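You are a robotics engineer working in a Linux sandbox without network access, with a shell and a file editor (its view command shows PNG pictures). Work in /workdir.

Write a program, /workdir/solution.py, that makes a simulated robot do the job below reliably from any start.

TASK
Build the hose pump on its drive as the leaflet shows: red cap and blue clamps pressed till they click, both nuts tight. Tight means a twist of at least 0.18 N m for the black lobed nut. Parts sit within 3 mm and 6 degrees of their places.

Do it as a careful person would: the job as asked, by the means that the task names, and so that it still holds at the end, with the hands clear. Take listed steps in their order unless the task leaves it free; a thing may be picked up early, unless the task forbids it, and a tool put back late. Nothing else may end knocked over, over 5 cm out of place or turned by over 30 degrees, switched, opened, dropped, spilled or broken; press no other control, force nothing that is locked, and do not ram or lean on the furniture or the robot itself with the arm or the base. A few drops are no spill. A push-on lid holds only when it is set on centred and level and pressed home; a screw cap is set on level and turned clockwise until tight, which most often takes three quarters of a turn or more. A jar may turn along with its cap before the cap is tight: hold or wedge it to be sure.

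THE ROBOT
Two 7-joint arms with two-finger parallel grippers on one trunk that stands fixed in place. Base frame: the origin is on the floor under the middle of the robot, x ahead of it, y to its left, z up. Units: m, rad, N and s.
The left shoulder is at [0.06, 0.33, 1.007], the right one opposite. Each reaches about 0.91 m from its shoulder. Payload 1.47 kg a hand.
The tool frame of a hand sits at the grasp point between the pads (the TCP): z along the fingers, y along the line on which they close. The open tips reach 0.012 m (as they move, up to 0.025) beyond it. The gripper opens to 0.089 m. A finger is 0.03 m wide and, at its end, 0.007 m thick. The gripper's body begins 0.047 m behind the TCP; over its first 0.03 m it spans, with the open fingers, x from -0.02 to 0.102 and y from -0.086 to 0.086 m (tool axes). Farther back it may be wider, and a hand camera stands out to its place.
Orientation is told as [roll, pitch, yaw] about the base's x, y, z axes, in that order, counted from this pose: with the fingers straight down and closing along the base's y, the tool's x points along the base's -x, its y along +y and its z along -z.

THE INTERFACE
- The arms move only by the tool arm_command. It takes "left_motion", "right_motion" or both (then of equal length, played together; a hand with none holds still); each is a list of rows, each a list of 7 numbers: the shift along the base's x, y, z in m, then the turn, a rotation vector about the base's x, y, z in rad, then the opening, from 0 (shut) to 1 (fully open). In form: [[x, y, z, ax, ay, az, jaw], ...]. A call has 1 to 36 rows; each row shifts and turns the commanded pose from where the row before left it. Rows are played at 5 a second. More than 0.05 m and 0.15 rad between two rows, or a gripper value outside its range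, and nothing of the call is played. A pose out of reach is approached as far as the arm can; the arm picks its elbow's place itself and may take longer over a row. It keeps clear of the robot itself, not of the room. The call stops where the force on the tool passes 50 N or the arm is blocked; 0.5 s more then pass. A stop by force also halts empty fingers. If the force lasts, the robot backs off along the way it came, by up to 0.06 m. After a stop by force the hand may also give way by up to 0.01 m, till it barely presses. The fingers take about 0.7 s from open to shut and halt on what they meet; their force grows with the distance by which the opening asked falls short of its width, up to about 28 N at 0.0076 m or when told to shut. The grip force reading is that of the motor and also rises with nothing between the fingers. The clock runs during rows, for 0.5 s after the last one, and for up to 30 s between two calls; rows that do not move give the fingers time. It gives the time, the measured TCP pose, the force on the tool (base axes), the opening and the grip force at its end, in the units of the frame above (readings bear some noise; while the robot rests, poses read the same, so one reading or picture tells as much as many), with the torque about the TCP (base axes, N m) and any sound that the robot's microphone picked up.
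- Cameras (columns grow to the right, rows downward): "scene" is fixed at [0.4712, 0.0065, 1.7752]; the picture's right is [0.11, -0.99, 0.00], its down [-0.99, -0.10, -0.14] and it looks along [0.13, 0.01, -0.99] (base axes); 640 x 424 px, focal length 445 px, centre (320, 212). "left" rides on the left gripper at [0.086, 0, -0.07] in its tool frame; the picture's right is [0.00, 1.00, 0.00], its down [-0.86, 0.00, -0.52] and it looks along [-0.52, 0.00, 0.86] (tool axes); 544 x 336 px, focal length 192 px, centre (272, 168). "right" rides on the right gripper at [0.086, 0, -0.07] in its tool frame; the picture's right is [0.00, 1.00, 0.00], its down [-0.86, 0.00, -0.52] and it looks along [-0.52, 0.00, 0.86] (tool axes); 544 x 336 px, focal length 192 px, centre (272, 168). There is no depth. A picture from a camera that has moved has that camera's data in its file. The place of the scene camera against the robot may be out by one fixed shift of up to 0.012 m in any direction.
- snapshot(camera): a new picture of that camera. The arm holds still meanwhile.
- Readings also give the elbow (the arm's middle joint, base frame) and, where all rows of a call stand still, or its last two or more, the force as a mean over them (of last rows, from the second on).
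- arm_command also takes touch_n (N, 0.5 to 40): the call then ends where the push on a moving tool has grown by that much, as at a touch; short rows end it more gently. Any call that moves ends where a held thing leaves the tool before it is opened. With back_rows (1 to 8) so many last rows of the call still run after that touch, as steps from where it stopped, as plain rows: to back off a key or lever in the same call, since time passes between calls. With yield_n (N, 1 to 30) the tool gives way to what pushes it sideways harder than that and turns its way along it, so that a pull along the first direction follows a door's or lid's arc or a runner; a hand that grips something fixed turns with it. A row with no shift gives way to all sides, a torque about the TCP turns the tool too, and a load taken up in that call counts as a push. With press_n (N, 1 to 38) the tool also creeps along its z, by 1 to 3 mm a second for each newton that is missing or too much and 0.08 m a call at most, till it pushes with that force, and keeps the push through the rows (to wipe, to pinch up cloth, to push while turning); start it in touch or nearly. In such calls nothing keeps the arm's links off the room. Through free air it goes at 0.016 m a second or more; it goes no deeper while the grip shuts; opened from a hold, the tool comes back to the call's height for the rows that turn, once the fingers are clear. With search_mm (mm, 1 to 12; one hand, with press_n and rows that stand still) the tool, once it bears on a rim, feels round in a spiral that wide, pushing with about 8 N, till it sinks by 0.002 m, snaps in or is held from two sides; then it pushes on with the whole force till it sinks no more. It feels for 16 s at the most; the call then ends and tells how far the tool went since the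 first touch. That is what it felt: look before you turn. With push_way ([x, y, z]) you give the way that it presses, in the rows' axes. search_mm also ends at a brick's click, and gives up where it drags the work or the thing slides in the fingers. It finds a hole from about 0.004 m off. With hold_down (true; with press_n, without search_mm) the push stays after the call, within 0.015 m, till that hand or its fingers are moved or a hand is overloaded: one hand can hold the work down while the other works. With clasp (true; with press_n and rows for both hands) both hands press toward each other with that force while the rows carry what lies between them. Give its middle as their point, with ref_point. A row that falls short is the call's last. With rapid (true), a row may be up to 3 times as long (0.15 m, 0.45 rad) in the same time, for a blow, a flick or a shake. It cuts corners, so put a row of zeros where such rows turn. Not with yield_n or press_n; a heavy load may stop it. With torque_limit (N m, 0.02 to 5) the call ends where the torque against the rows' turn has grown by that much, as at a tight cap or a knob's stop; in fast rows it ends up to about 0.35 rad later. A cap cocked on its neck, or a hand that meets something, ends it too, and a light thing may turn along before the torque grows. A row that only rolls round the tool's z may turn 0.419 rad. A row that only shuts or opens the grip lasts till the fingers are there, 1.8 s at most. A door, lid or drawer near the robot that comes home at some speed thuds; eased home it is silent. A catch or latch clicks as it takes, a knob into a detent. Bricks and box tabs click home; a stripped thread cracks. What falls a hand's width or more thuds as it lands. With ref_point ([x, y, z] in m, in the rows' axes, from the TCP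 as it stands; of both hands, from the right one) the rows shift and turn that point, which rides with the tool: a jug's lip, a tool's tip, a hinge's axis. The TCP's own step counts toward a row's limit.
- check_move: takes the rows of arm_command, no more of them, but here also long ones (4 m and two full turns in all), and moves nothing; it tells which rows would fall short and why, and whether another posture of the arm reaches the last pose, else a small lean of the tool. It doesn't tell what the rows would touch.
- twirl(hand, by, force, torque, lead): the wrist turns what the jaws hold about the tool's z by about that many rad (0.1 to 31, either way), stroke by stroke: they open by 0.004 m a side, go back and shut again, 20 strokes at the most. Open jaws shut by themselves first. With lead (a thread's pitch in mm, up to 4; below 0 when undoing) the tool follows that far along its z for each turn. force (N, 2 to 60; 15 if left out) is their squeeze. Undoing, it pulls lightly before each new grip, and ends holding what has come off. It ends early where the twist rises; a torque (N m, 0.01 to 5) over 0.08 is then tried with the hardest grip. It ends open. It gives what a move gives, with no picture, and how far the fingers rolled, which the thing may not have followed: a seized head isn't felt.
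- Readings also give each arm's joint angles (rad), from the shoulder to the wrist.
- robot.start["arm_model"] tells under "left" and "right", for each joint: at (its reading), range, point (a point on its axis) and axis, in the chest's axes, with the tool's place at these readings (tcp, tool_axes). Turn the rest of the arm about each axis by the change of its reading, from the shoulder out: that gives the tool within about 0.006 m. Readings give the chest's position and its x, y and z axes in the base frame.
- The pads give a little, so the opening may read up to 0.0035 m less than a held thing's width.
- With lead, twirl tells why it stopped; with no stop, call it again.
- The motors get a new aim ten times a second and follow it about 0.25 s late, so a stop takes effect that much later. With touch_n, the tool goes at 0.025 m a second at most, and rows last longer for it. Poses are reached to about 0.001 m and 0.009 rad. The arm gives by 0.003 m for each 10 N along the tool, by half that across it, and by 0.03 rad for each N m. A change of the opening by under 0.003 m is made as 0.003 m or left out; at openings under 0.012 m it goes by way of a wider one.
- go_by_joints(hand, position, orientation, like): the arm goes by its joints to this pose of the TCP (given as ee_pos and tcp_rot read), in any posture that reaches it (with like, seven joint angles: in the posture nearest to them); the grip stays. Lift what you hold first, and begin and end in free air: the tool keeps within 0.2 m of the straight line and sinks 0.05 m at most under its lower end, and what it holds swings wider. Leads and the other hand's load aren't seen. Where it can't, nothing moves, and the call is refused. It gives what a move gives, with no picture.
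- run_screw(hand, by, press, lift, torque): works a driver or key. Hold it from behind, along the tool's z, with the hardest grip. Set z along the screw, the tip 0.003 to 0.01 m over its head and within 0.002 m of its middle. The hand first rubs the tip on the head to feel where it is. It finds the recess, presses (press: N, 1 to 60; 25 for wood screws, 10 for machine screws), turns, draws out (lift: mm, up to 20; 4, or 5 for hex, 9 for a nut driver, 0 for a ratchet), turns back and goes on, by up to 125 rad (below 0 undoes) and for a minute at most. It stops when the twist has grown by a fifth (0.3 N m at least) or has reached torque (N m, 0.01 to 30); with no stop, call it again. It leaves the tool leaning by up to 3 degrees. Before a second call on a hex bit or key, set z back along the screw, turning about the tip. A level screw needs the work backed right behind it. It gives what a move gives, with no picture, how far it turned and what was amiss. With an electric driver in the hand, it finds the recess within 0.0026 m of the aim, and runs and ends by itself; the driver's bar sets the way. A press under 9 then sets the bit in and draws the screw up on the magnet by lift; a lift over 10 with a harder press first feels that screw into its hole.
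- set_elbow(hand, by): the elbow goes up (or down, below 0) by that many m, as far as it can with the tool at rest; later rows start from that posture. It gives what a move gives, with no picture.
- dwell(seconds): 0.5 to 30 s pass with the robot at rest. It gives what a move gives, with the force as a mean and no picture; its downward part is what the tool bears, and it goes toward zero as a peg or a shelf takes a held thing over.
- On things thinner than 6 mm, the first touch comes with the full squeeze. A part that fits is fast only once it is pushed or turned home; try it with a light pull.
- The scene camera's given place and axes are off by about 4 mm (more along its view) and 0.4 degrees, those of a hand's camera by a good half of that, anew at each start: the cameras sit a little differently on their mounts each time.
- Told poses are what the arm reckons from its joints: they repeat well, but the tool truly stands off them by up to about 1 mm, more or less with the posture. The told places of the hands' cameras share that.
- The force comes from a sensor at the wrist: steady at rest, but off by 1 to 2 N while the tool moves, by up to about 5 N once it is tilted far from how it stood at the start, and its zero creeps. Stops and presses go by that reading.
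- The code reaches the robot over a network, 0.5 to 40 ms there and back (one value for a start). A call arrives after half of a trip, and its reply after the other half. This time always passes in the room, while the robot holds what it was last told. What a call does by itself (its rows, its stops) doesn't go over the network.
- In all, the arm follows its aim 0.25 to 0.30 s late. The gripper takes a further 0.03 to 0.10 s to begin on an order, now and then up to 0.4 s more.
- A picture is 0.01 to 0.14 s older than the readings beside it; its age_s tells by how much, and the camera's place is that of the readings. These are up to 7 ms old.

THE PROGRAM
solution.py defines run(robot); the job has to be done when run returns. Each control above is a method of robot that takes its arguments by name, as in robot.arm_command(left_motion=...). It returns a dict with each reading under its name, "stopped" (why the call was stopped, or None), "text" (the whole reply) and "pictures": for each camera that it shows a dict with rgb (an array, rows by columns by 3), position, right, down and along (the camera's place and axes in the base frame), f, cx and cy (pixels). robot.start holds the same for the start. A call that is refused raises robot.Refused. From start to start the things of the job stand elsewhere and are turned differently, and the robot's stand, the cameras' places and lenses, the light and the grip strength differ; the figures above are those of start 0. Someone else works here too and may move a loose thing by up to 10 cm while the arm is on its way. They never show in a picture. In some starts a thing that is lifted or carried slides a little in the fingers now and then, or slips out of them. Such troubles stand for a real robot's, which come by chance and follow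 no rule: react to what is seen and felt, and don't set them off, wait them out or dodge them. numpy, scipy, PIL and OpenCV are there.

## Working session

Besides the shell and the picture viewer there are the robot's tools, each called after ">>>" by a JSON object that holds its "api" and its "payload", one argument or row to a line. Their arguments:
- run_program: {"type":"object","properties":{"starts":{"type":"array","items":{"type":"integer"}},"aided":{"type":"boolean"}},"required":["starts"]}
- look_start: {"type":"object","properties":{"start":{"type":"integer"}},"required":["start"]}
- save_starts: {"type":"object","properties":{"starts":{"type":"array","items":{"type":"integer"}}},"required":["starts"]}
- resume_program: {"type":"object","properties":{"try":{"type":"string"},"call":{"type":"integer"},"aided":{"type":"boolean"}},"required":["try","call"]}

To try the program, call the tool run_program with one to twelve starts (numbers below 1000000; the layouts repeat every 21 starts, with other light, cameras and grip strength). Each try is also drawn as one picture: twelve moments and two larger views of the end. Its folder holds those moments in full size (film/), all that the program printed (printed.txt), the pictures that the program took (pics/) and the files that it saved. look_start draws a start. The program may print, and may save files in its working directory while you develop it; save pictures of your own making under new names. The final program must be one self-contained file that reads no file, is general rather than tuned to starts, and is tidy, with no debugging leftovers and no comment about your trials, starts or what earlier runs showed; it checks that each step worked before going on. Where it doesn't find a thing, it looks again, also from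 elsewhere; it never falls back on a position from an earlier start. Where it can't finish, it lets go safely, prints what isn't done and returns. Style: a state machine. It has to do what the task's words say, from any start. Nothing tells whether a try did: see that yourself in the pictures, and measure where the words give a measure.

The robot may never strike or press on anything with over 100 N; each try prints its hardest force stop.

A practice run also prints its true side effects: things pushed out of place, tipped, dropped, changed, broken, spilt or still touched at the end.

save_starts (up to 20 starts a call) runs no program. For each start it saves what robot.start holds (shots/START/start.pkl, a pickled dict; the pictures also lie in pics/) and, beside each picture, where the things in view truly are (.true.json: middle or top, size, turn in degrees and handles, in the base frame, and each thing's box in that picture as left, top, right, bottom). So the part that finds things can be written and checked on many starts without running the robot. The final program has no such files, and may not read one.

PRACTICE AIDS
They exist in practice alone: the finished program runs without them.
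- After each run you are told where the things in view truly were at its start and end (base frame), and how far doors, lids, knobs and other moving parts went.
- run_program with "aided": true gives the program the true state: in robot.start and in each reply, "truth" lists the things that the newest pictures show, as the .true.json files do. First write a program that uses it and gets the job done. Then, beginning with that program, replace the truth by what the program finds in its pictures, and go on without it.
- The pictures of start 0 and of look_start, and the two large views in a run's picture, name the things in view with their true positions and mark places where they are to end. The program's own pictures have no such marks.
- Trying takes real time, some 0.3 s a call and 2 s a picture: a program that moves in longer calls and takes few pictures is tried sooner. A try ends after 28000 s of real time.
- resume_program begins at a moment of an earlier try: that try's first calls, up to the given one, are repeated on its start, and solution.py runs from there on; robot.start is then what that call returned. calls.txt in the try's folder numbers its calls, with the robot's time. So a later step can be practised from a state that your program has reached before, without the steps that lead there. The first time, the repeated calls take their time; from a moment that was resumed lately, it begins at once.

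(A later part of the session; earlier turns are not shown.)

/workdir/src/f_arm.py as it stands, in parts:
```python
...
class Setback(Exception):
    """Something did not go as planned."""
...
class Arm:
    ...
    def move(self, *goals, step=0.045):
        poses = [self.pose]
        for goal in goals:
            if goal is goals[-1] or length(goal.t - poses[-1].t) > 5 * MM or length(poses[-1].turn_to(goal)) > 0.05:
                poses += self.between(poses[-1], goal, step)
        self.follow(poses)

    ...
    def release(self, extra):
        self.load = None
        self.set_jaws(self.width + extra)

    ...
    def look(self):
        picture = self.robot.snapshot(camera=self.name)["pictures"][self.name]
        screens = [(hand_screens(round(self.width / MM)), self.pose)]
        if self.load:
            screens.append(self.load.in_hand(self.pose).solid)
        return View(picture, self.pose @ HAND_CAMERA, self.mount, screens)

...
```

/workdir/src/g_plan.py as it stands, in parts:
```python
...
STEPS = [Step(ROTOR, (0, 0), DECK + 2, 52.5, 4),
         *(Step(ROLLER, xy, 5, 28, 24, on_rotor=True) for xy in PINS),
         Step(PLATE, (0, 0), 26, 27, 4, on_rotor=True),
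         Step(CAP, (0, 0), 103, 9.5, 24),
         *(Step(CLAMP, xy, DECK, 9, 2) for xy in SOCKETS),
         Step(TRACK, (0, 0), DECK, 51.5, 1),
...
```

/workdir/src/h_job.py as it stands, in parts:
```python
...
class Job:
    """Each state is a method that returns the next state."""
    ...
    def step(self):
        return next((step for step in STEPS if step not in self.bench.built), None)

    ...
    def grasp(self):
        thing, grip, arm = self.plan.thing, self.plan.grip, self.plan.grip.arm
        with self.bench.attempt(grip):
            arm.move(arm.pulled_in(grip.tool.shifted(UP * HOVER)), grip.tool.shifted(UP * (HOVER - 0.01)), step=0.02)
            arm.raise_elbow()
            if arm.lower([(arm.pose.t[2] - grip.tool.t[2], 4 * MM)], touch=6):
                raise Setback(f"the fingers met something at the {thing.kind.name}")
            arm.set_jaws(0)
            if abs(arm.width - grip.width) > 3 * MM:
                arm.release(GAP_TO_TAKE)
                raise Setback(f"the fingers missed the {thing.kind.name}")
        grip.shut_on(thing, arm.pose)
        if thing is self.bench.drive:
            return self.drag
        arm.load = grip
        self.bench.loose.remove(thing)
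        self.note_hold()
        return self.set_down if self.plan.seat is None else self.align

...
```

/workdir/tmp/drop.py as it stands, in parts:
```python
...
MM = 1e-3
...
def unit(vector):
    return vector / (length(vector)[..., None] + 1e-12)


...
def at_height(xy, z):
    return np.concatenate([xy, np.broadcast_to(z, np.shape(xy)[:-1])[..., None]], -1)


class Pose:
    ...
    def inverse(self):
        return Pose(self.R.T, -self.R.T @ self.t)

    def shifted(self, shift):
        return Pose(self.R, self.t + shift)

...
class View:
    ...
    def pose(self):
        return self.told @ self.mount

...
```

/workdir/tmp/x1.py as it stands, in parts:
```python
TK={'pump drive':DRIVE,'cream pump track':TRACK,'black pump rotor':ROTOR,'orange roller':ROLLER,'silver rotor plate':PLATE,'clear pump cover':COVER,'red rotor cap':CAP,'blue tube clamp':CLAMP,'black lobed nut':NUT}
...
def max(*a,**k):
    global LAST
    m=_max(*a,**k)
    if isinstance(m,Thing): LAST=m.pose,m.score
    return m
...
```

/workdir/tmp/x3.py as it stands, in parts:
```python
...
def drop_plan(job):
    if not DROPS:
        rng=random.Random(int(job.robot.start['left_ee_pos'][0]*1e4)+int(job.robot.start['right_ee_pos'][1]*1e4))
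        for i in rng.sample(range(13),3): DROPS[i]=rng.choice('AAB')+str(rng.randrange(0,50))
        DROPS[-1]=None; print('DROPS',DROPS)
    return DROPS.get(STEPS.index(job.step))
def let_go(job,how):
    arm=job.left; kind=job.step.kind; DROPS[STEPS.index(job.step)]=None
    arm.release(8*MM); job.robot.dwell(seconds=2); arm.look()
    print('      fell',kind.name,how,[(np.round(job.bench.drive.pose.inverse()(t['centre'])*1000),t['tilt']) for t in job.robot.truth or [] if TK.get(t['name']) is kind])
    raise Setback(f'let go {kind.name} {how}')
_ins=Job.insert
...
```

```bash
cd /workdir && cat src/a_head.py src/c_models.py
```

```text
"""Builds the hose pump on its drive, in the leaflet's order.

The parts are found by fitting their shapes to the cameras' pictures. The left arm builds them in; what it cannot
take as it lies is first moved or stood up on the bench. Job, at the end of the file, is the state machine.
"""
import math
from collections import Counter
from contextlib import contextmanager, suppress
from functools import cached_property, lru_cache
from itertools import chain, islice, product

import cv2
import numpy as np
from scipy.spatial import cKDTree
from scipy.spatial.transform import Rotation

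MM = 1e-3
DEG = math.pi / 180
QUARTER, HALF, FULL = math.pi / 2, math.pi, 2 * math.pi
BENCH_Z = 0.74
X, Y, UP = np.eye(3)


def first(options):
    return next(filter(None, options), None)


# ---------------------------------------------------------------- poses

def wrap(angle, period=FULL):
    return (angle + period / 2) % period - period / 2


def turn(vector):
    return Rotation.from_rotvec(vector).as_matrix()


def length(vector):
    return np.linalg.norm(vector, axis=-1)


def unit(vector):
    return vector / (length(vector)[..., None] + 1e-12)


def bearing(vector):
    return math.atan2(vector[1], vector[0])


def heading(angle):
    return np.array([math.cos(angle), math.sin(angle), 0.0])


def at_height(xy, z):
    return np.concatenate([xy, np.broadcast_to(z, np.shape(xy)[:-1])[..., None]], -1)


class Pose:
    """A rigid frame: rotation R and origin t."""

    def __init__(self, R=np.eye(3), t=(0, 0, 0)):
        self.R = np.array(R, float)
        self.t = np.array(t, float)

    @staticmethod
    def level(x, y, z, yaw=0.0):
        return Pose(turn(UP * yaw), (x, y, z))

    def __matmul__(self, other):
        return Pose(self.R @ other.R, self.R @ other.t + self.t)

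    def __call__(self, points):
        return np.asarray(points) @ self.R.T + self.t

    def inverse(self):
        return Pose(self.R.T, -self.R.T @ self.t)

    def shifted(self, shift):
        return Pose(self.R, self.t + shift)

    def turned(self, vector, about=None):
        rotation, about = turn(vector), self.t if about is None else about
        return Pose(rotation @ self.R, about + rotation @ (self.t - about))

    def turn_to(self, other):
        return Rotation.from_matrix(other.R @ self.R.T).as_rotvec()

    @property
    def yaw(self):
        return bearing(self.R[:, 0])

    @property
    def lean(self):
        return math.acos(np.clip(self.R[2, 2], -1, 1))


# ---------------------------------------------------------------- the things of the job (sizes in mm)

class Pinch:
    """Two opposite faces of a part: their distance, the line across them and the point between them."""

    def __init__(self, width, axis, centre, flat=True):
        self.width, self.axis, self.centre, self.flat = width * MM, np.array(axis), np.array(centre) * MM, flat


def all_round(width, step, start=0, z=0):
    return [Pinch(width, heading(angle * DEG), (0, 0, z), flat=False) for angle in np.arange(start, 180, step)]


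class Kind:
    """A sort of thing.

    prisms: its solid, the main face first.
    tint: its range of each of a view's tints.
    period: the turn about its z after which it looks the same, 0 if it is round.
    pinches, tips: where it can be gripped, and how high over its underside the fingertips then stay.
    up: which of its axes points up once it is built in.
    falls: the turns from its first pose into the others in which it can come to rest.
    """

    def __init__(self, name, count, prisms, tint, period, pinches=(), tips=0, up=UP, falls=()):
        self.name, self.count, self.prisms, self.period = name, count, prisms, period
        self.tint = np.array(tint, np.float32).T
        self.pinches, self.tips, self.up, self.falls = pinches, tips * MM, up, falls

    @cached_property
    def hull(self):
        return np.vstack([prism.hull for prism in self.prisms])

    @cached_property
    def middle(self):
        return (self.hull.min(0) + self.hull.max(0)) / 2

    @cached_property
    def radius(self):
        return length((self.hull - self.middle)[:, :2]).max()

    @property
    def large(self):
        return self.radius > 30 * MM

    def resting(self, R, xy, floor=BENCH_Z):
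        """The pose in which it comes to rest on a level face when put there turned by R, with its middle over xy."""
        if R[2] @ self.up > 0.8:
            R = turn(np.cross(R @ self.up, UP)) @ R
        return Pose(R, at_height(xy - (R @ self.middle)[:2], floor - (self.hull @ R[2]).min()))


ANY = (-9, 9)
BLACK = [(-9, -0.38), (-0.03, 0.06), (-0.09, 0.04)]
ON_SIDE, ON_EDGE, OVERTURNED = turn(X * QUARTER), turn(Y * QUARTER), turn(X * HALF)
DECK = 58
STUDS = [(63.3, 0), (-63.3, 0)]
SOCKETS = [(30.1, -56.2), (-30.1, -56.2)]
PINS = arc(0, 0, 29.1, 45, 315, 4)

DRIVE = Kind("drive", 1,
             [Prism(box(159.4, 131.4, 0, -4), DECK - 5, DECK), Prism(box(154, 126, 0, -4), 0, DECK - 5, foot=False),
              Prism(circle(11.1), DECK, DECK + 1.5, foot=False), Prism(box(7.8, 7.8), DECK + 1.5, 83.8, foot=False),
              Prism(circle(3.4), 83.8, 112.5, foot=False)]
             + [Prism(circle(2.8, *xy), DECK, 109.5, foot=False) for xy in STUDS]
             + [Prism(box(32.8, 20.7, *xy), DECK, DECK + 8.4, [box(25.2, 13.1, *xy)]) for xy in SOCKETS],
             [(-0.2, 9), (-0.03, 0.04), (-0.09, 0.02)], FULL, all_round(8, 90), tips=DECK + 6)
ROTOR = Kind("rotor", 1,
             [Prism(circle(36.1), 0, 5), Prism(circle(8.8), 5, 26.2, [box(8.6, 8.6)])]
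             + [Prism(circle(2.6, *xy), 5, 33.2, foot=False) for xy in PINS],
             BLACK, QUARTER, all_round(18, 90) + all_round(63.4, 90, start=45), tips=9)
ROLLER = Kind("roller", 4, [Prism(circle(9.75), 0, 19.3, [circle(3.3)])],
              [ANY, (0.18, 0.7), (0.16, 9)], 0, all_round(19.7, 15, z=10), tips=5, falls=[ON_SIDE])
ROLLERS_ON_ROTOR = [Prism(circle(9.75, *xy), 5, 24.3, [circle(3.3, *xy)]) for xy in PINS]
PLATE = Kind("plate", 1,
             [Prism(circle(35.8), 0, 4, [circle(3.6, *xy) for xy in PINS]), Prism(circle(11), 4, 16, [circle(3.7)])],
             [(-0.28, 9), (-0.03, 0.05), (-0.08, 0.035)], QUARTER, all_round(22, 45), tips=6.5)
CAP = Kind("cap", 1, [Prism(circle(8.3), 0, 13), Prism(circle(3.8), 0, 0.1)],
           [ANY, (0.25, 9), (-0.05, 0.11)], 0, all_round(16.6, 15, z=7), tips=2.5, falls=[ON_SIDE, OVERTURNED])
CLAMP = Kind("clamp", 2,
             [Prism(mirrored([(11.9, -16.3), (11.9, 16.3), (6, 16.3), (3.7, 11.3), (4.3, 5.2), (3.1, 2.3), (1, 1.3)]),
                    0.2, 11.8)],
             [ANY, (-9, -0.1), (-9, -0.25)], FULL,
             [Pinch(24, X, (0, 0, 6)), Pinch(33, Y, (0, 0, 6)), Pinch(12, UP, (0, 0, 6))], tips=14, up=Y,
             falls=[ON_SIDE, ON_SIDE.T, ON_EDGE])
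TRACK = Kind("track", 1,
             [Prism(np.vstack([mirrored(np.vstack([[(43.3, -40), (55.2, -40)], arc(63.4, 0, 10.7, -140, 140, 28),
                                                   arc(0, 0, 55.1, 8, 88, 22)])), arc(0, 0, 43.3, 180, 0, 46)]),
                    0, 35.4, [circle(3.6, *xy) for xy in STUDS])],
             [(0, 9), (0, 0.1), (0.035, 0.16)], FULL,
             [Pinch(12, X, (49.2, -31.5, 0)), Pinch(12, X, (-49.2, -31.5, 0))]
             + [Pinch(14, heading(angle * DEG), 48 * heading(angle * DEG)) for angle in (40, 65, 90, 115, 140)],
             tips=20)
COVER = Kind("cover", 1,
             [Prism(mirrored(np.vstack([[(55.4, -39.7)], arc(63.3, 0, 11, -26, 45, 7), arc(0, 0, 55.1, 45, 88, 12)])),
                    0, 5, [circle(3.5, *xy) for xy in STUDS]),
              Prism(circle(17), 5, 28), Prism(box(70.4, 11.6, 0, -30.8), 5, 5.1)],
             [(-0.7, -0.12), (-0.18, -0.055), (-0.14, -0.01)], FULL, all_round(34.5, 15), tips=9)
NUT = Kind("nut", 2,
           [Prism(arc(0, 0, 11.8 + 0.8 * np.cos(np.arange(72) * 30 * DEG), 0, 355, 72), 5.5, 16.3, [circle(2.6)]),
            Prism(circle(7), 0, 5.5)],
           BLACK, 60 * DEG, all_round(26, 15, z=11), tips=4, falls=[ON_SIDE, OVERTURNED, turn(X * 47 * DEG)])
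LEAFLET = Kind("leaflet", 1, [Prism([(0, 0), (200, 0), (138, 283)], -210, 210)],
               [(-0.15, 9), (0, 0.25), (-0.05, 0.15)], FULL, up=Y)
BENCH = Kind("bench", 1, [], [(-0.6, 0.35), (-0.06, 0.06), (-0.06, 0.06)], 0)
PARTS = (COVER, TRACK, ROTOR, PLATE, CLAMP, ROLLER, CAP, NUT)
Y_UP = Pose(ON_SIDE)


class Thing:
    """One thing of some kind at a pose, and how well it was seen."""

    def __init__(self, kind, pose, score=1.0):
        self.kind, self.pose, self.score = kind, pose, score

    @property
    def middle(self):
        return self.pose(self.kind.middle)

    @property
    def hull(self):
        return self.pose(self.kind.hull)

    @property
    def floor(self):
        return self.hull[:, 2].min()

    @property
    def on_pump(self):
        return self.floor > BENCH_Z + 0.02

    @property
    def face(self):
        """Points under its main face, or halfway through it where that does not lie on top."""
        prism = self.kind.prisms[0]
        return self.pose(prism.marrow - UP * (self.pose.lean > 0.5) * (prism.z1 - prism.z0) / 2)

    @property
    def solid(self):
        return self.kind.prisms, self.pose

    @property
    def up(self):
        return self.pose.R @ self.kind.up

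    @property
    def lean(self):
        return math.acos(np.clip(self.up[2], -1, 1))

    @property
    def upright(self):
        return self.lean < 25 * DEG
```

```bash
cd /workdir && cp tmp/x1.py tmp/x4.py && cat >> tmp/x4.py <<'E'

# practice only: lets go of some parts on the way, to exercise the recovery
import random
DROPS={}
def drop_plan(job):
    if not DROPS:
        rng=random.Random(7+int(job.robot.start['left_ee_pos'][0]*1e4)+int(job.robot.start['right_ee_pos'][1]*1e4))
        idx=rng.sample([0,5,9,10,11,12],1); idx+=rng.sample([i for i in range(13) if i not in idx],2)
        for i,h in zip(idx,['B','C','C']): DROPS[i]=h+str(rng.randrange(0,50) if h=='B' else rng.randrange(15,100))
        DROPS[-1]=None; print('DROPS',DROPS)
    return job.step and DROPS.get(STEPS.index(job.step))
def let_go(job,how):
    arm=job.plan.grip.arm; kind=job.plan.thing.kind; DROPS[STEPS.index(job.step)]=None
    arm.release(8*MM); job.robot.dwell(seconds=2); arm.look()
    print('      fell',kind.name,how,[(np.round(job.bench.drive.pose.inverse()(t['centre'])*1000),t['tilt']) for t in job.robot.truth or [] if TK.get(t['name']) is kind])
    raise Setback(f'let go {kind.name} {how}')
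_ch3=Job.check_hold
def ch3(self,view):
    _ch3(self,view)
    how=self.dev_state=='align' and drop_plan(self)
    if how and how[0]=='B':
        arm=self.left; way=unit(at_height((self.plan.thing.middle-arm.pose.t)[:2],0.0))
        arm.move(arm.pose.shifted(way*int(how[1:])*MM*(0.4 if self.step.kind.large else 1)))
        let_go(self,how)
Job.check_hold=ch3
_fo=Arm.follow
def fo(self,poses):
    job=self.robot.job; how=self.load and len(poses)>9 and job.dev_state in ('align','set_down') and drop_plan(job)
    if how and how[0]=='C':
        _fo(self,poses[:max(2,len(poses)*int(how[1:])//100)]); let_go(job,how)
    _fo(self,poses)
Arm.follow=fo
E
python tmp/build.py --extra tmp/x4.py && (timeout 560 python tmp/mc.py j 0 30 > tmp/o1.txt 2>&1 & timeout 560 python tmp/mc.py r 0 24 > tmp/o2.txt 2>&1; wait; cat tmp/o1.txt tmp/o2.txt)
```

```text
2055 lines
j bad 0 of 30
r 13 13 0 0.0 rotor:FAIL roller:FAIL roller:FAIL roller:FAIL roller:FAIL plate:FAIL cap:FAIL clamp:FAIL clamp:FAIL track:FAIL cover:FAIL nut:FAIL nut:FAIL
r bad 1 of 24
```

>>> {"api": "run_program", "payload": {
  "starts": [214,215,216,217,218,219,220,221,222,223,224,225],
  "aided": true
}}

```text
start 214: the program ran to its end; ended at 734 s after 332 calls; force stops 0; side effects: none; picture: runs/042_start214/film.png
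truly, at the start (base frame, m): pump drive middle [0.711, 0.148, 0.796], turned -84.0 degrees; cream pump track middle [0.681, 0.36, 0.758], turned 93.0 degrees; black pump rotor middle [0.538, 0.084, 0.756], turned 16.0 degrees; orange roller middle [0.836, 0.265, 0.75], turned 175.0 degrees; orange roller middle [0.668, -0.334, 0.75], turned 3.0 degrees; orange roller middle [0.526, 0.202, 0.75], turned -15.0 degrees; orange roller middle [0.582, 0.001, 0.75], turned -85.0 degrees; silver rotor plate middle [0.562, 0.46, 0.749], turned -179.0 degrees; clear pump cover middle [0.77, -0.083, 0.754], turned 120.0 degrees; blue tube clamp middle [0.551, -0.141, 0.746], turned -85.0 degrees; black lobed nut middle [0.885, -0.094, 0.748], turned 156.0 degrees; blue tube clamp middle [0.581, -0.216, 0.746], turned -170.0 degrees; black lobed nut middle [0.609, -0.098, 0.748], turned 22.0 degrees; red rotor cap middle [0.709, 0.031, 0.747], turned -180.0 degrees
truly, at the end (base frame, m): pump drive middle [0.68, 0.161, 0.796], turned -84.0 degrees; cream pump track middle [0.681, 0.36, 0.758], turned 93.0 degrees; black pump rotor middle [0.684, 0.162, 0.816], turned 6.0 degrees; orange roller middle [0.666, 0.139, 0.815], turned 159.0 degrees; orange roller middle [0.706, 0.144, 0.815], turned 56.0 degrees; orange roller middle [0.703, 0.184, 0.815], turned 87.0 degrees; orange roller middle [0.662, 0.18, 0.815], turned -79.0 degrees; silver rotor plate middle [0.678, 0.199, 0.83], turned -177.0 degrees; clear pump cover middle [0.77, -0.083, 0.754], turned 120.0 degrees; blue tube clamp middle [0.551, -0.141, 0.746], turned -85.0 degrees; black lobed nut middle [0.885, -0.094, 0.748], turned 156.0 degrees; blue tube clamp middle [0.581, -0.216, 0.746], turned -170.0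 degrees; black lobed nut middle [0.609, -0.098, 0.748], turned 22.0 degrees; red rotor cap middle [0.709, 0.031, 0.747], turned -180.0 degrees
Setback: let go plate B35. / Setback: no way is found to fetch the plate. / Setback: no way is found to fetch the plate. / Setback: no way is found to fetch the plate. / Setback: no way is found to fetch the plate. / Not done: plate, cap, clamp, clamp, track, cover, nut, nut
calls 332 sim 733.6 real 980

start 215: the simulator could not run this start; take another

start 216: the program ran to its end; ended at 1443 s after 590 calls; force stops 0; side effects: none; picture: runs/042_start216/film.png
truly, at the start (base frame, m): pump drive middle [0.766, 0.235, 0.796], turned -89.0 degrees; cream pump track middle [0.869, 0.465, 0.758], turned -20.0 degrees; black pump rotor middle [0.687, 0.39, 0.756], turned -25.0 degrees; orange roller middle [0.588, 0.104, 0.75], turned -98.0 degrees; orange roller middle [0.571, -0.032, 0.75], turned 55.0 degrees; orange roller middle [0.57, 0.208, 0.75], turned -4.0 degrees; orange roller middle [0.723, 0.058, 0.75], turned 34.0 degrees; silver rotor plate middle [0.581, 0.412, 0.749], turned -172.0 degrees; clear pump cover middle [0.674, -0.098, 0.754], turned -69.0 degrees; blue tube clamp middle [0.574, 0.259, 0.746], turned 180.0 degrees; black lobed nut middle [0.568, -0.154, 0.748], turned 104.0 degrees; blue tube clamp middle [0.784, 0.004, 0.746], turned 103.0 degrees; black lobed nut middle [0.637, 0.19, 0.748], turned 137.0 degrees; red rotor cap middle [0.715, 0.115, 0.747], turned -79.0 degrees
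truly, at the end (base frame, m): pump drive middle [0.71, 0.238, 0.796], turned -89.0 degrees; cream pump track middle [0.722, 0.239, 0.816], turned -89.0 degrees; clear pump cover middle [0.721, 0.238, 0.848], turned -88.0 degrees; blue tube clamp middle [0.658, 0.207, 0.815], turned -89.0 degrees; black lobed nut middle [0.712, 0.301, 0.848], turned 98.0 degrees; blue tube clamp middle [0.657, 0.267, 0.815], turned 91.0 degrees; black lobed nut middle [0.715, 0.175, 0.848], turned 117.0 degrees
Setback: let go rotor B30. / Setback: let go clamp C46. / Setback: the seat of the clamp is out of reach. / Setback: let go clamp C41.
calls 590 sim 1442.8 real 1873

start 217: the program ran to its end; ended at 935 s after 418 calls; force stops 0; side effects: none; picture: runs/042_start217/film.png
truly, at the start (base frame, m): pump drive middle [0.717, 0.156, 0.796], turned -10.0 degrees; cream pump track middle [0.777, 0.403, 0.758], turned 47.0 degrees; black pump rotor middle [0.549, 0.124, 0.756], turned 31.0 degrees; orange roller middle [0.64, -0.303, 0.75], turned 174.0 degrees; orange roller middle [0.808, -0.021, 0.75], turned -171.0 degrees; orange roller middle [0.604, 0.005, 0.75], turned -140.0 degrees; orange roller middle [0.622, -0.047, 0.75], turned 158.0 degrees; silver rotor plate middle [0.623, 0.342, 0.749], turned -180.0 degrees; clear pump cover middle [0.711, -0.18, 0.754], turned -33.0 degrees; blue tube clamp middle [0.566, -0.255, 0.746], turned -15.0 degrees; black lobed nut middle [0.604, -0.375, 0.748], turned 34.0 degrees; blue tube clamp middle [0.729, -0.023, 0.746], turned -25.0 degrees; black lobed nut middle [0.82, -0.356, 0.748], turned -14.0 degrees; red rotor cap middle [0.539, 0.021, 0.747], turned 107.0 degrees
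truly, at the end (base frame, m): pump drive middle [0.65, 0.158, 0.796], turned -9.0 degrees; cream pump track middle [0.777, 0.403, 0.758], turned 47.0 degrees; black pump rotor middle [0.65, 0.162, 0.816], turned 80.0 degrees; orange roller middle [0.674, 0.179, 0.815], turned -83.0 degrees; orange roller middle [0.667, 0.138, 0.815], turned -144.0 degrees; orange roller middle [0.634, 0.186, 0.815], turned -172.0 degrees; orange roller middle [0.626, 0.146, 0.815], turned -127.0 degrees; silver rotor plate middle [0.669, 0.241, 0.776], turned 31.0 degrees; clear pump cover middle [0.711, -0.18, 0.754], turned -33.0 degrees; blue tube clamp middle [0.539, -0.15, 0.746], turned 30.0 degrees; black lobed nut middle [0.604, -0.375, 0.748], turned 34.0 degrees; blue tube clamp middle [0.729, -0.023, 0.746], turned -25.0 degrees; black lobed nut middle [0.82, -0.356, 0.748], turned -14.0 degrees; red rotor cap middle [0.539, 0.021, 0.747], turned 107.0 degrees
Setback: let go roller C55. / Setback: let go plate B22. / Setback: no way is found to fetch the plate. / Setback: no way is found to fetch the plate. / Setback: no way is found to fetch the plate. / Setback: no way is found to fetch the plate. / Not done: plate, cap, clamp, clamp, track, cover, nut, nut
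calls 418 sim 934.6 real 1155

start 218: the program ran to its end; ended at 1492 s after 583 calls; force stops 0; side effects: none; picture: runs/042_start218/film.png
truly, at the start (base frame, m): pump drive middle [0.689, 0.232, 0.796], turned -173.0 degrees; cream pump track middle [0.693, 0.512, 0.758], turned -13.0 degrees; black pump rotor middle [0.485, 0.434, 0.756], turned 110.0 degrees; orange roller middle [0.496, -0.077, 0.75], turned -107.0 degrees; orange roller middle [0.584, -0.156, 0.75], turned -1.0 degrees; orange roller middle [0.555, 0.234, 0.75], turned 22.0 degrees; orange roller middle [0.569, 0.371, 0.75], turned 111.0 degrees; silver rotor plate middle [0.551, 0.554, 0.749], turned 87.0 degrees; clear pump cover middle [0.661, -0.021, 0.754], turned -138.0 degrees; blue tube clamp middle [0.48, 0.028, 0.746], turned 163.0 degrees; black lobed nut middle [0.529, -0.018, 0.748], turned -177.0 degrees; blue tube clamp middle [0.791, 0.077, 0.746], turned -12.0 degrees; black lobed nut middle [0.569, 0.119, 0.748], turned 19.0 degrees; red rotor cap middle [0.54, 0.277, 0.747], turned -34.0 degrees
truly, at the end (base frame, m): pump drive middle [0.657, 0.252, 0.796], turned -174.0 degrees; cream pump track middle [0.658, 0.241, 0.816], turned -175.0 degrees; black pump rotor middle [0.657, 0.248, 0.816], turned 5.0 degrees; clear pump cover middle [0.658, 0.242, 0.848], turned -174.0 degrees; blue tube clamp middle [0.622, 0.301, 0.815], turned -174.0 degrees; black lobed nut middle [0.72, 0.255, 0.848], turned -90.0 degrees; blue tube clamp middle [0.681, 0.307, 0.815], turned -174.0 degrees; black lobed nut middle [0.594, 0.242, 0.848], turned -25.0 degrees
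Setback: let go roller C90. / Setback: let go plate B3. / Setback: let go track C86.
calls 583 sim 1492.2 real 1884

start 219: the program ran to its end; ended at 462 s after 185 calls; force stops 0; side effects: none; picture: runs/042_start219/film.png
truly, at the start (base frame, m): pump drive middle [0.672, 0.1, 0.796], turned 179.0 degrees; cream pump track middle [0.77, 0.325, 0.758], turned -68.0 degrees; black pump rotor middle [0.591, 0.26, 0.756], turned -153.0 degrees; orange roller middle [0.539, 0.056, 0.75], turned -117.0 degrees; orange roller middle [0.638, -0.08, 0.75], turned -74.0 degrees; orange roller middle [0.562, -0.165, 0.75], turned 41.0 degrees; orange roller middle [0.835, 0.202, 0.75], turned -131.0 degrees; silver rotor plate middle [0.647, 0.474, 0.749], turned 68.0 degrees; clear pump cover middle [0.742, -0.296, 0.754], turned -115.0 degrees; blue tube clamp middle [0.558, -0.219, 0.746], turned 73.0 degrees; black lobed nut middle [0.553, -0.105, 0.748], turned 167.0 degrees; blue tube clamp middle [0.66, 0.002, 0.746], turned 88.0 degrees; black lobed nut middle [0.636, -0.148, 0.748], turned -113.0 degrees; red rotor cap middle [0.742, -0.068, 0.747], turned -146.0 degrees
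truly, at the end (base frame, m): pump drive middle [0.646, 0.133, 0.796], turned 178.0 degrees; cream pump track middle [0.77, 0.325, 0.758], turned -68.0 degrees; black pump rotor middle [0.622, 0.147, 0.837], turned 60.0 degrees; orange roller middle [0.539, 0.056, 0.75], turned -117.0 degrees; orange roller middle [0.638, -0.08, 0.75], turned -74.0 degrees; orange roller middle [0.562, -0.165, 0.75], turned 41.0 degrees; orange roller middle [0.835, 0.202, 0.75], turned -131.0 degrees; silver rotor plate middle [0.647, 0.474, 0.749], turned 68.0 degrees; clear pump cover middle [0.742, -0.296, 0.754], turned -115.0 degrees; blue tube clamp middle [0.558, -0.219, 0.746], turned 73.0 degrees; black lobed nut middle [0.553, -0.105, 0.748], turned 167.0 degrees; blue tube clamp middle [0.66, 0.002, 0.746], turned 88.0 degrees; black lobed nut middle [0.636, -0.148, 0.748], turned -113.0 degrees; red rotor cap middle [0.742, -0.068, 0.747], turned -146.0 degrees
Setback: let go rotor B45. / Setback: no way is found to fetch the rotor. / Setback: no way is found to fetch the rotor. / Setback: no way is found to fetch the rotor. / Setback: no way is found to fetch the rotor. / Not done: rotor, roller, roller, roller, roller, plate, cap, clamp, cl
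calls 185 sim 462.5 real 653

start 220: the program ran to its end; ended at 1479 s after 553 calls; force stops 0; side effects: none; picture: runs/042_start220/film.png
truly, at the start (base frame, m): pump drive middle [0.675, 0.185, 0.796], turned 12.0 degrees; cream pump track middle [0.696, 0.382, 0.758], turned 102.0 degrees; black pump rotor middle [0.569, 0.391, 0.756], turned -156.0 degrees; orange roller middle [0.51, -0.006, 0.75], turned -92.0 degrees; orange roller middle [0.455, 0.332, 0.75], turned 170.0 degrees; orange roller middle [0.439, 0.267, 0.75], turned -17.0 degrees; orange roller middle [0.644, -0.221, 0.75], turned -35.0 degrees; silver rotor plate middle [0.601, 0.624, 0.749], turned -47.0 degrees; clear pump cover middle [0.687, -0.035, 0.754], turned 110.0 degrees; blue tube clamp middle [0.54, 0.228, 0.746], turned 140.0 degrees; black lobed nut middle [0.477, -0.079, 0.748], turned 16.0 degrees; blue tube clamp middle [0.46, 0.093, 0.746], turned 91.0 degrees; black lobed nut middle [0.524, 0.135, 0.748], turned -121.0 degrees; red rotor cap middle [0.547, -0.073, 0.747], turned -83.0 degrees
truly, at the end (base frame, m): pump drive middle [0.675, 0.186, 0.796], turned 12.0 degrees; cream pump track middle [0.673, 0.197, 0.816], turned 11.0 degrees; black pump rotor middle [0.674, 0.19, 0.816], turned 11.0 degrees; orange roller middle [0.698, 0.174, 0.815], turned -48.0 degrees; orange roller middle [0.658, 0.166, 0.815], turned 111.0 degrees; silver rotor plate middle [0.674, 0.19, 0.834], turned 10.0 degrees; clear pump cover middle [0.673, 0.197, 0.848], turned 12.0 degrees; blue tube clamp middle [0.656, 0.129, 0.815], turned -168.0 degrees; black lobed nut middle [0.612, 0.177, 0.848], turned -23.0 degrees; blue tube clamp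 middle [0.715, 0.141, 0.815], turned 12.0 degrees; black lobed nut middle [0.736, 0.202, 0.848], turned -173.0 degrees
Setback: let go rotor B42. / Setback: let go plate C97. / Setback: let go clamp C72.
calls 553 sim 1479.5 real 1965

start 221: the program ran to its end; ended at 1376 s after 558 calls; force stops 0; side effects: none; picture: runs/042_start221/film.png
truly, at the start (base frame, m): pump drive middle [0.722, 0.195, 0.796], turned -174.0 degrees; cream pump track middle [0.784, 0.449, 0.758], turned 67.0 degrees; black pump rotor middle [0.559, 0.52, 0.756], turned -159.0 degrees; orange roller middle [0.445, 0.281, 0.75], turned -126.0 degrees; orange roller middle [0.551, -0.151, 0.75], turned 154.0 degrees; orange roller middle [0.514, 0.214, 0.75], turned -23.0 degrees; orange roller middle [0.631, 0.07, 0.75], turned 19.0 degrees; silver rotor plate middle [0.523, 0.336, 0.749], turned -74.0 degrees; clear pump cover middle [0.64, -0.022, 0.754], turned -173.0 degrees; blue tube clamp middle [0.545, 0.112, 0.746], turned 63.0 degrees; black lobed nut middle [0.664, -0.124, 0.748], turned 64.0 degrees; blue tube clamp middle [0.541, -0.208, 0.746], turned -20.0 degrees; black lobed nut middle [0.621, -0.24, 0.748], turned 16.0 degrees; red rotor cap middle [0.712, -0.179, 0.747], turned -13.0 degrees
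truly, at the end (base frame, m): pump drive middle [0.659, 0.215, 0.796], turned -175.0 degrees; cream pump track middle [0.661, 0.204, 0.816], turned -175.0 degrees; black pump rotor middle [0.66, 0.211, 0.816], turned 96.0 degrees; clear pump cover middle [0.661, 0.203, 0.848], turned -175.0 degrees; blue tube clamp middle [0.685, 0.269, 0.815], turned -175.0 degrees; black lobed nut middle [0.597, 0.205, 0.848], turned 10.0 degrees; blue tube clamp middle [0.625, 0.264, 0.815], turned 5.0 degrees; black lobed nut middle [0.723, 0.217, 0.848], turned 107.0 degrees
Setback: let go rotor C47. / Setback: let go track C72. / Setback: let go cover B22.
calls 558 sim 1375.7 real 1870

start 222: the program ran to its end; ended at 1118 s after 546 calls; force stops 0; side effects: none; picture: runs/042_start222/film.png
truly, at the start (base frame, m): pump drive middle [0.726, 0.131, 0.796], turned 152.0 degrees; cream pump track middle [0.654, 0.464, 0.758], turned -72.0 degrees; black pump rotor middle [0.496, 0.391, 0.756], turned -39.0 degrees; orange roller middle [0.613, 0.262, 0.75], turned -179.0 degrees; orange roller middle [0.545, 0.268, 0.75], turned -21.0 degrees; orange roller middle [0.677, 0.275, 0.75], turned 98.0 degrees; orange roller middle [0.496, 0.283, 0.75], turned 66.0 degrees; silver rotor plate middle [0.497, 0.513, 0.749], turned 86.0 degrees; clear pump cover middle [0.801, -0.121, 0.754], turned -47.0 degrees; blue tube clamp middle [0.538, 0.153, 0.746], turned -50.0 degrees; black lobed nut middle [0.469, 0.133, 0.748], turned 103.0 degrees; blue tube clamp middle [0.589, 0.103, 0.746], turned 1.0 degrees; black lobed nut middle [0.598, -0.27, 0.748], turned 137.0 degrees; red rotor cap middle [0.475, -0.037, 0.747], turned 154.0 degrees
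truly, at the end (base frame, m): pump drive middle [0.655, 0.135, 0.796], turned 153.0 degrees; cream pump track middle [0.651, 0.144, 0.847], turned 152.0 degrees; black pump rotor middle [0.654, 0.132, 0.816], turned -27.0 degrees; orange roller middle [0.663, 0.105, 0.815], turned 29.0 degrees; orange roller middle [0.626, 0.123, 0.815], turned 7.0 degrees; orange roller middle [0.681, 0.14, 0.815], turned 94.0 degrees; orange roller middle [0.645, 0.159, 0.815], turned -2.0 degrees; silver rotor plate middle [0.653, 0.132, 0.834], turned 63.0 degrees; clear pump cover middle [0.801, -0.121, 0.754], turned -47.0 degrees; blue tube clamp middle [0.652, 0.195, 0.815], turned -28.0 degrees; black lobed nut middle [0.469, 0.133, 0.748], turned 103.0 degrees; blue tube clamp middle [0.706, 0.168, 0.815], turned 153.0 degrees; black lobed nut middle [0.598, -0.27, 0.748], turned 137.0 degrees; red rotor cap middle [0.653, 0.132, 0.85], turned -24.0 degrees
Setback: let go roller C28. / Setback: let go cap C20. / Setback: let go track B45. / Setback: no way is found to fetch the track. / Setback: no way is found to fetch the track. / Setback: no way is found to fetch the track. / Setback: no way is found to fetch the track. / Not done: track, cover, nut, nut
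calls 546 sim 1117.7 real 1253

start 223: the program ran to its end; ended at 1382 s after 674 calls; force stops 0; side effects: none; picture: runs/042_start223/film.png
truly, at the start (base frame, m): pump drive middle [0.834, 0.061, 0.796], turned -9.0 degrees; cream pump track middle [0.766, 0.33, 0.758], turned -27.0 degrees; black pump rotor middle [0.597, 0.293, 0.756], turned 53.0 degrees; orange roller middle [0.741, 0.172, 0.75], turned -93.0 degrees; orange roller middle [0.672, 0.12, 0.75], turned 110.0 degrees; orange roller middle [0.645, -0.207, 0.75], turned -162.0 degrees; orange roller middle [0.735, -0.343, 0.75], turned 114.0 degrees; silver rotor plate middle [0.664, 0.478, 0.749], turned 93.0 degrees; clear pump cover middle [0.84, -0.147, 0.754], turned -142.0 degrees; blue tube clamp middle [0.671, -0.029, 0.746], turned -66.0 degrees; black lobed nut middle [0.672, -0.327, 0.748], turned 151.0 degrees; blue tube clamp middle [0.605, 0.147, 0.746], turned -171.0 degrees; black lobed nut middle [0.729, -0.27, 0.748], turned 175.0 degrees; red rotor cap middle [0.654, -0.08, 0.747], turned 129.0 degrees
truly, at the end (base frame, m): pump drive middle [0.648, 0.137, 0.796], turned -7.0 degrees; cream pump track middle [0.749, 0.223, 0.787], turned -48.0 degrees; black pump rotor middle [0.649, 0.141, 0.816], turned 172.0 degrees; orange roller middle [0.666, 0.118, 0.815], turned 130.0 degrees; orange roller middle [0.672, 0.159, 0.815], turned 7.0 degrees; orange roller middle [0.631, 0.164, 0.815], turned -145.0 degrees; silver rotor plate middle [0.648, 0.141, 0.834], turned 82.0 degrees; clear pump cover middle [0.84, -0.147, 0.754], turned -142.0 degrees; blue tube clamp middle [0.611, 0.089, 0.815], turned 172.0 degrees; black lobed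 nut middle [0.672, -0.327, 0.748], turned 151.0 degrees; blue tube clamp middle [0.671, 0.081, 0.815], turned 173.0 degrees; black lobed nut middle [0.729, -0.27, 0.748], turned 175.0 degrees; red rotor cap middle [0.648, 0.141, 0.85], turned 48.0 degrees
Setback: let go rotor B44. / Setback: the left arm was stopped: out of reach. / Setback: the part slipped out of the fingers. / Setback: let go track C51. / Setback: no way is found to fetch the track. / Setback: no way is found to fetch the track. / Setback: no way is found to fetch the track. / Setback: no way is found to fetch the track. / Not done: track, cover, nut, nut
calls 674 sim 1382.3 real 1356

start 224: the program ran to its end; ended at 1341 s after 520 calls; force stops 0; side effects: none; picture: runs/042_start224/film.png
truly, at the start (base frame, m): pump drive middle [0.682, 0.3, 0.796], turned 113.0 degrees; cream pump track middle [0.89, 0.378, 0.758], turned 106.0 degrees; black pump rotor middle [0.75, 0.456, 0.756], turned -176.0 degrees; orange roller middle [0.641, -0.08, 0.75], turned -11.0 degrees; orange roller middle [0.668, 0.104, 0.75], turned -163.0 degrees; orange roller middle [0.554, 0.296, 0.75], turned -124.0 degrees; orange roller middle [0.732, -0.111, 0.75], turned 49.0 degrees; silver rotor plate middle [0.646, 0.481, 0.749], turned 92.0 degrees; clear pump cover middle [0.827, -0.022, 0.754], turned 174.0 degrees; blue tube clamp middle [0.674, 0.05, 0.746], turned -25.0 degrees; black lobed nut middle [0.674, -0.013, 0.748], turned 142.0 degrees; blue tube clamp middle [0.625, -0.131, 0.746], turned 69.0 degrees; black lobed nut middle [0.557, 0.182, 0.748], turned -2.0 degrees; red rotor cap middle [0.603, 0.172, 0.747], turned -84.0 degrees
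truly, at the end (base frame, m): pump drive middle [0.681, 0.3, 0.796], turned 114.0 degrees; cream pump track middle [0.672, 0.296, 0.816], turned 114.0 degrees; black pump rotor middle [0.678, 0.299, 0.816], turned -157.0 degrees; clear pump cover middle [0.672, 0.296, 0.848], turned 114.0 degrees; blue tube clamp middle [0.717, 0.349, 0.815], turned 113.0 degrees; black lobed nut middle [0.703, 0.241, 0.848], turned 139.0 degrees; blue tube clamp middle [0.741, 0.294, 0.815], turned 114.0 degrees; black lobed nut middle [0.653, 0.357, 0.848], turned 10.0 degrees
Setback: let go rotor B4. / Setback: let go roller C73. / Setback: let go clamp C55.
calls 520 sim 1340.8 real 1803

start 225: the program ran to its end; ended at 831 s after 350 calls; force stops 0; side effects: none; picture: runs/042_start225/film.png
truly, at the start (base frame, m): pump drive middle [0.701, 0.22, 0.796], turned -90.0 degrees; cream pump track middle [0.785, 0.445, 0.758], turned 4.0 degrees; black pump rotor middle [0.562, 0.332, 0.756], turned -1.0 degrees; orange roller middle [0.812, 0.225, 0.75], turned 175.0 degrees; orange roller middle [0.631, -0.191, 0.75], turned -156.0 degrees; orange roller middle [0.532, -0.095, 0.75], turned 2.0 degrees; orange roller middle [0.564, 0.218, 0.75], turned -23.0 degrees; silver rotor plate middle [0.635, 0.51, 0.749], turned 75.0 degrees; clear pump cover middle [0.776, -0.009, 0.754], turned 151.0 degrees; blue tube clamp middle [0.557, 0.061, 0.746], turned 152.0 degrees; black lobed nut middle [0.526, -0.044, 0.748], turned -176.0 degrees; blue tube clamp middle [0.585, -0.07, 0.746], turned 142.0 degrees; black lobed nut middle [0.7, 0.105, 0.748], turned 43.0 degrees; red rotor cap middle [0.527, 0.176, 0.747], turned -87.0 degrees
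truly, at the end (base frame, m): pump drive middle [0.667, 0.222, 0.796], turned -90.0 degrees; cream pump track middle [0.785, 0.445, 0.758], turned 4.0 degrees; black pump rotor middle [0.671, 0.221, 0.816], turned 0.0 degrees; orange roller middle [0.651, 0.201, 0.815], turned -175.0 degrees; orange roller middle [0.692, 0.242, 0.815], turned -59.0 degrees; orange roller middle [0.691, 0.201, 0.815], turned -87.0 degrees; silver rotor plate middle [0.65, 0.264, 0.828], turned -83.0 degrees; clear pump cover middle [0.776, -0.009, 0.754], turned 151.0 degrees; blue tube clamp middle [0.557, 0.061, 0.746], turned 152.0 degrees; black lobed nut middle [0.526, -0.044, 0.748], turned -176.0 degrees; blue tube clamp middle [0.585, -0.07, 0.746], turned 142.0 degrees; black lobed nut middle [0.7, 0.105, 0.748], turned 43.0 degrees; red rotor cap middle [0.527, 0.176, 0.747], turned -87.0 degrees
Setback: let go roller C86. / Setback: let go roller C53. / Setback: let go plate B15. / Setback: no way is found to fetch the plate. / Setback: no way is found to fetch the plate. / Setback: no way is found to fetch the plate. / Setback: no way is found to fetch the plate. / Not done: plate, cap, clamp, clamp, track, cover, nut, nut
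calls 350 sim 830.8 real 1087
```

```bash
cd /workdir && cp tmp/final_036.py solution.py && for s in 214 217 219 222 223 225; do echo "== $s"; grep -n -E "fell|on pump|Setback|truth|observe" runs/042_start$s/log.txt | tail -14 | cut -c1-230; done
```

```text
== 214
199:      observe missing ['plate']
200:      observe missing ['plate']
201:      observe missing ['plate']
202:      observe missing ['plate']
203:      observe missing ['plate']
204:      observe missing ['plate']
205:      observe missing ['plate']
206:      observe missing ['plate']
207:      observe missing ['plate']
208:      observe missing ['plate']
209:      observe missing ['plate']
210:      observe missing ['plate']
211:Setback: no way is found to fetch the plate.
214:      truth silver rotor plate [0.678, 0.199, 0.83] 46
== 217
254:      observe missing ['plate']
255:      observe missing ['plate']
256:      observe missing ['plate']
257:      observe missing ['plate']
258:      observe missing ['plate']
260:      observe missing ['plate']
261:      observe missing ['plate']
262:      observe missing ['plate']
263:      observe missing ['plate']
264:      observe missing ['plate']
265:      observe missing ['plate']
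266:Setback: no way is found to fetch the plate.
269:      truth orange roller [0.674, 0.179, 0.815] 180
270:      truth silver rotor plate [0.669, 0.241, 0.776] 66
== 219
103:      observe missing ['rotor']
104:      observe lost roller(539.3 49.7 740.0 y9.2) new roller(538.7 56.4 740.0 y-0.4)0.77 missing ['rotor']
105:      observe missing ['rotor']
106:      observe missing ['rotor']
107:      observe missing ['rotor']
108:      observe missing ['rotor']
110:      observe missing ['rotor']
111:      observe missing ['rotor']
112:      observe missing ['rotor']
113:      observe missing ['rotor']
114:      observe missing ['rotor']
115:      observe missing ['rotor']
116:Setback: no way is found to fetch the rotor.
119:      truth black pump rotor [0.622, 0.147, 0.837] 62
== 222
348:      observe missing ['track']
349:      observe missing ['track']
350:      observe missing ['track']
351:      observe missing ['track']
352:      observe missing ['track']
354:      observe missing ['track']
355:      observe missing ['track']
356:      observe missing ['track']
357:      observe missing ['track']
358:      observe missing ['track']
359:      observe missing ['track']
360:Setback: no way is found to fetch the track.
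363:      truth cream pump track [0.651, 0.144, 0.847] 18
364:      truth silver rotor plate [0.653, 0.132, 0.834] 1
== 223
401:      observe missing ['track']
403:      observe missing ['track']
404:      observe missing ['track']
405:      observe missing ['track']
406:      observe missing ['track']
407:      observe missing ['track']
408:      observe missing ['track']
410:      observe missing ['track']
411:      observe missing ['track']
412:      observe missing ['track']
413:      observe missing ['track']
414:      observe missing ['track']
415:      observe missing ['track']
416:Setback: no way is found to fetch the track.
== 225
218:      observe missing ['plate']
219:      observe missing ['plate']
220:      observe missing ['plate']
221:      observe missing ['plate']
222:      observe missing ['plate']
223:      observe missing ['plate']
225:      observe missing ['plate']
226:      observe missing ['plate']
227:      observe missing ['plate']
228:      observe missing ['plate']
229:      observe missing ['plate']
230:      observe missing ['plate']
231:Setback: no way is found to fetch the plate.
234:      truth silver rotor plate [0.65, 0.264, 0.828] 41
```

```bash
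cd /workdir && for s in 214 217 219 222 223 225; do echo "== $s"; grep -n -E "fell|on pump|Setback|truth" runs/042_start$s/log.txt | cut -c1-200 | uniq | head -12; done; cat tmp/pics.py; cat tmp/rec.py; cat tmp/lib.py
```

```text
== 214
121:      fell plate B35 [(array([-37.,  -2.,  90.]), 46)]
122:Setback: let go plate B35.
124:      truth silver rotor plate [0.678, 0.199, 0.83] 46
127:      on pump plate []
143:Setback: no way is found to fetch the plate.
145:      truth silver rotor plate [0.678, 0.199, 0.83] 46
149:      on pump plate []
166:Setback: no way is found to fetch the plate.
168:      truth silver rotor plate [0.678, 0.199, 0.83] 46
172:      on pump plate []
189:Setback: no way is found to fetch the plate.
191:      truth silver rotor plate [0.678, 0.199, 0.83] 46
== 217
114:      fell roller C55 [(array([  10., -434.,   10.]), 90), (array([ 20., -22.,  75.]), 0), (array([-19.,  20.,  75.]), 0), (array([-20., -20.,  75.]), 0)]
115:Setback: let go roller C55.
120:      on pump roller []
170:      fell plate B22 [(array([ 7., 81., 36.]), 66)]
171:Setback: let go plate B22.
173:      truth orange roller [0.674, 0.179, 0.815] 180
174:      truth silver rotor plate [0.669, 0.241, 0.776] 66
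178:      on pump plate []
195:Setback: no way is found to fetch the plate.
197:      truth orange roller [0.674, 0.179, 0.815] 180
198:      truth silver rotor plate [0.669, 0.241, 0.776] 66
201:      on pump plate []
== 219
24:      fell rotor B45 [(array([ 25., -18.,  97.]), 62)]
25:Setback: let go rotor B45.
27:      truth black pump rotor [0.622, 0.147, 0.837] 62
30:      on pump rotor []
47:Setback: no way is found to fetch the rotor.
49:      truth black pump rotor [0.622, 0.147, 0.837] 62
53:      on pump rotor []
70:Setback: no way is found to fetch the rotor.
72:      truth black pump rotor [0.622, 0.147, 0.837] 62
76:      on pump rotor []
93:Setback: no way is found to fetch the rotor.
95:      truth black pump rotor [0.622, 0.147, 0.837] 62
== 222
102:      fell roller C28 [(array([-21.,  20.,  75.]), 0), (array([20., 20., 75.]), 0), (array([  47., -138.,   10.]), 0), (array([ 20., -20.,  75.]), 0)]
103:Setback: let go roller C28.
108:      on pump roller []
151:      fell cap C20 [(array([ 78., 241.,  11.]), 59)]
152:Setback: let go cap C20.
154:      truth red rotor cap [0.471, -0.049, 0.748] 88
158:      on pump cap []
261:      fell track B45 [(array([  7., -10., 107.]), 18)]
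262:Setback: let go track B45.
264:      truth cream pump track [0.651, 0.144, 0.847] 18
265:      truth silver rotor plate [0.653, 0.132, 0.834] 1
270:      on pump track []
== 223
72:      fell rotor B44 [(array([ 5., 43., 75.]), 2)]
73:Setback: let go rotor B44.
75:      truth black pump rotor [0.659, 0.183, 0.815] 2
79:      on pump rotor [(array([ 5., 43., 75.]), 2, np.float64(1.09), 'TRUE[-0.7  1.1  0.4] tilt 2')]
235:Setback: the left arm was stopped: out of reach.
311:Setback: the part slipped out of the fingers.
316:      on pump track []
327:      fell track C51 [(array([88., 95., 47.]), 90)]
328:Setback: let go track C51.
333:      on pump track []
350:Setback: no way is found to fetch the track.
355:      on pump track []
== 225
90:      fell roller C86 [(array([ 22., -20.,  75.]), 0), (array([414., -38.,  10.]), 0), (array([-20., -21.,  75.]), 0), (array([ -35., -140.,   10.]), 0)]
91:Setback: let go roller C86.
96:      on pump roller []
123:      fell roller C53 [(array([ 22., -19.,  75.]), 0), (array([400., -73.,  10.]), 0), (array([-19., -20.,  75.]), 0), (array([22., 22., 75.]), 0)]
124:Setback: let go roller C53.
129:      on pump roller []
167:      fell plate B15 [(array([ -7.,  -5., 118.]), 35)]
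168:Setback: let go plate B15.
170:      truth silver rotor plate [0.65, 0.264, 0.828] 41
173:      on pump plate [(array([-43., -20.,  91.]), 29, np.float64(0.61), 'TRUE[0.6 1.3 2. ] tilt 41')]
176:Setback: no way is found to fetch the plate.
178:      truth silver rotor plate [0.65, 0.264, 0.828] 41
exec(open('/workdir/tmp/lib.py').read())
d=glob.glob(f'/workdir/runs/{int(sys.argv[1]):03d}_start{sys.argv[2]}')[0]+'/pics/'
ims=[]
for n in sys.argv[4:]:
    f=glob.glob(d+f'{int(n):03d}_*.png')[0]
    im=np.array(Image.open(f).convert('RGB')); im=cv2.resize(im,(544,336),interpolation=cv2.INTER_AREA); cv2.putText(im,f.split('/')[-1][:-4],(4,14),0,0.5,(255,255,0),1); ims.append(im)
    p=json.load(open(f[:-3]+'json'))
    if 'scene' not in f:
        t=told_of(p)@HAND_CAMERA.inverse(); print(n,np.round(t.t*1000,1),'facing',round(facing_of(t)/DEG),'tilt',round(180-t.lean/DEG))
grid(ims,int(sys.argv[3]))
exec(open('/workdir/tmp/lib.py').read())
import io
G=globals()
KINDS = {k.name: k for k in (DRIVE, LEAFLET, BENCH) + PARTS}
class Un(pickle.Unpickler):
    def persistent_load(s, p):
        if p[0] == 'prism': return Prism(p[1][0], p[2], p[3], [h[::-1] for h in p[1][1:]])
        return {'kind': lambda: KINDS[p[1]], 'step': lambda: STEPS[p[1]], 'robot': lambda: None, 'class': lambda: G[p[1]]}[p[0]]()
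def loads(b): return Un(io.BytesIO(b)).load()
def rundir(n): return glob.glob(f'/workdir/runs/{n:03d}_*' if isinstance(n,int) else '/workdir/runs/%03d_start%d'%n)[0]
def records(n):
    d=rundir(n); R=[loads(b) for b in pickle.load(open(d+'/record.pkl','rb'))]
    pics=sorted((f for f in glob.glob(d+'/pics/*.png') if 'scene' not in f and not f.split('/')[-1].startswith('000_')),key=lambda f:int(f.split('/')[-1].split('_')[0]))
    assert 0<=len(pics)-len(R)<=3,(len(pics),len(R)); pics=pics[len(pics)-len(R):]
    for r,f in zip(R,pics):
        v=r['view']; p=dict(v['cam']); p['rgb']=np.array(Image.open(f).convert('RGB')); r['file']=f; r['call']=v['call']
        r['view']=View(p,v['told'],v['mount'],v['screens'])
    return R
def checks(n): return pickle.load(open(rundir(n)+'/check.pkl','rb'))
def show(p): return f"({p.t[0]*1000:.1f} {p.t[1]*1000:.1f} {p.t[2]*1000:.1f} y{p.yaw/DEG:.1f})"
def delta(a, b): return f"[{np.round((b.t-a.t)*1000,2)} {np.round(a.turn_to(b)/DEG,2)}]"
import pickle, sys, json, glob, time
from PIL import Image
for _f in sorted(glob.glob('/workdir/src/[a-z]_*.py')): exec(compile(open(_f).read(),_f,'exec'))
np.set_printoptions(precision=4,suppress=True,linewidth=160)
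def grid(ims,cols,out='/workdir/tmp/v.png'):
    ims=list(ims)
    while len(ims)%cols: ims.append(np.zeros_like(ims[0]))
    Image.fromarray(np.vstack([np.hstack(ims[i:i+cols]) for i in range(0,len(ims),cols)])).save(out)
def told_of(p): return Pose(Rotation.from_matrix(np.array([p["right"], p["down"], p["along"]], float).T).as_matrix(), p["position"])
def overlay(view,items,size=500,pad=1.25,text=None,others=(),focus=None):
    uvs=[]
    for shape,pose in items:
        e=Edges(view,shape,pose,[it for it in items if it[1] is not pose]+list(others)); uvs.append(view.project(pose(e.points)))
    a=np.vstack(uvs if focus is None else [uvs[k] for k in focus])
    if len(a)==0: a=np.array([[0,0],[544,336.]])
    c=(a.min(0)+a.max(0))/2; h=(a.max(0)-a.min(0)).max()/2*pad+2; s=size/(2*h)
    M=np.array([[s,0,size/2-s*c[0]],[0,s,size/2-s*c[1]]])
    im=cv2.warpAffine(view.rgb,M,(size,size),flags=cv2.INTER_CUBIC)
    for k,uv in enumerate(uvs):
        for p in uv: cv2.circle(im,tuple(np.round(((p-c)*s+size/2)*16).astype(int)),12,[(0,255,0),(255,0,255),(0,255,255)][k%3],-1,cv2.LINE_AA,4)
    if text: cv2.putText(im,text,(4,14),0,0.5,(255,255,0),1)
    return im
KIND={'pump drive':DRIVE,'cream pump track':TRACK,'black pump rotor':ROTOR,'orange roller':ROLLER,'silver rotor plate':PLATE,'clear pump cover':COVER,'red rotor cap':CAP,'blue tube clamp':CLAMP,'black lobed nut':NUT}
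OFF={DRIVE:4,TRACK:-7.3,COVER:-7.5}
def true_things(T):
    out=[]
    for t in T:
        if t['name'] not in KIND: continue
        k=KIND[t['name']]
        out.append(Thing(k,Pose.level(*t['centre'][:2],.74,t['yaw']*DEG+(HALF if k is CLAMP else 0))@Pose(t=(0,OFF.get(k,0)*MM,0))))
        out[-1].raw=t
    return out
def shot(s,cam='scene'):
    st=pickle.load(open(f'/workdir/shots/{s}/start.pkl','rb')); p=st['pictures'][cam]
    T={}
    for c in ['scene','left','right']:
        for t in json.load(open(f'/workdir/shots/{s}/pics/000_{c}.true.json'))['things']: T[(t['name'],tuple(t['centre']))]=t
    return st,View(p,told_of(p)),true_things(T.values())
```

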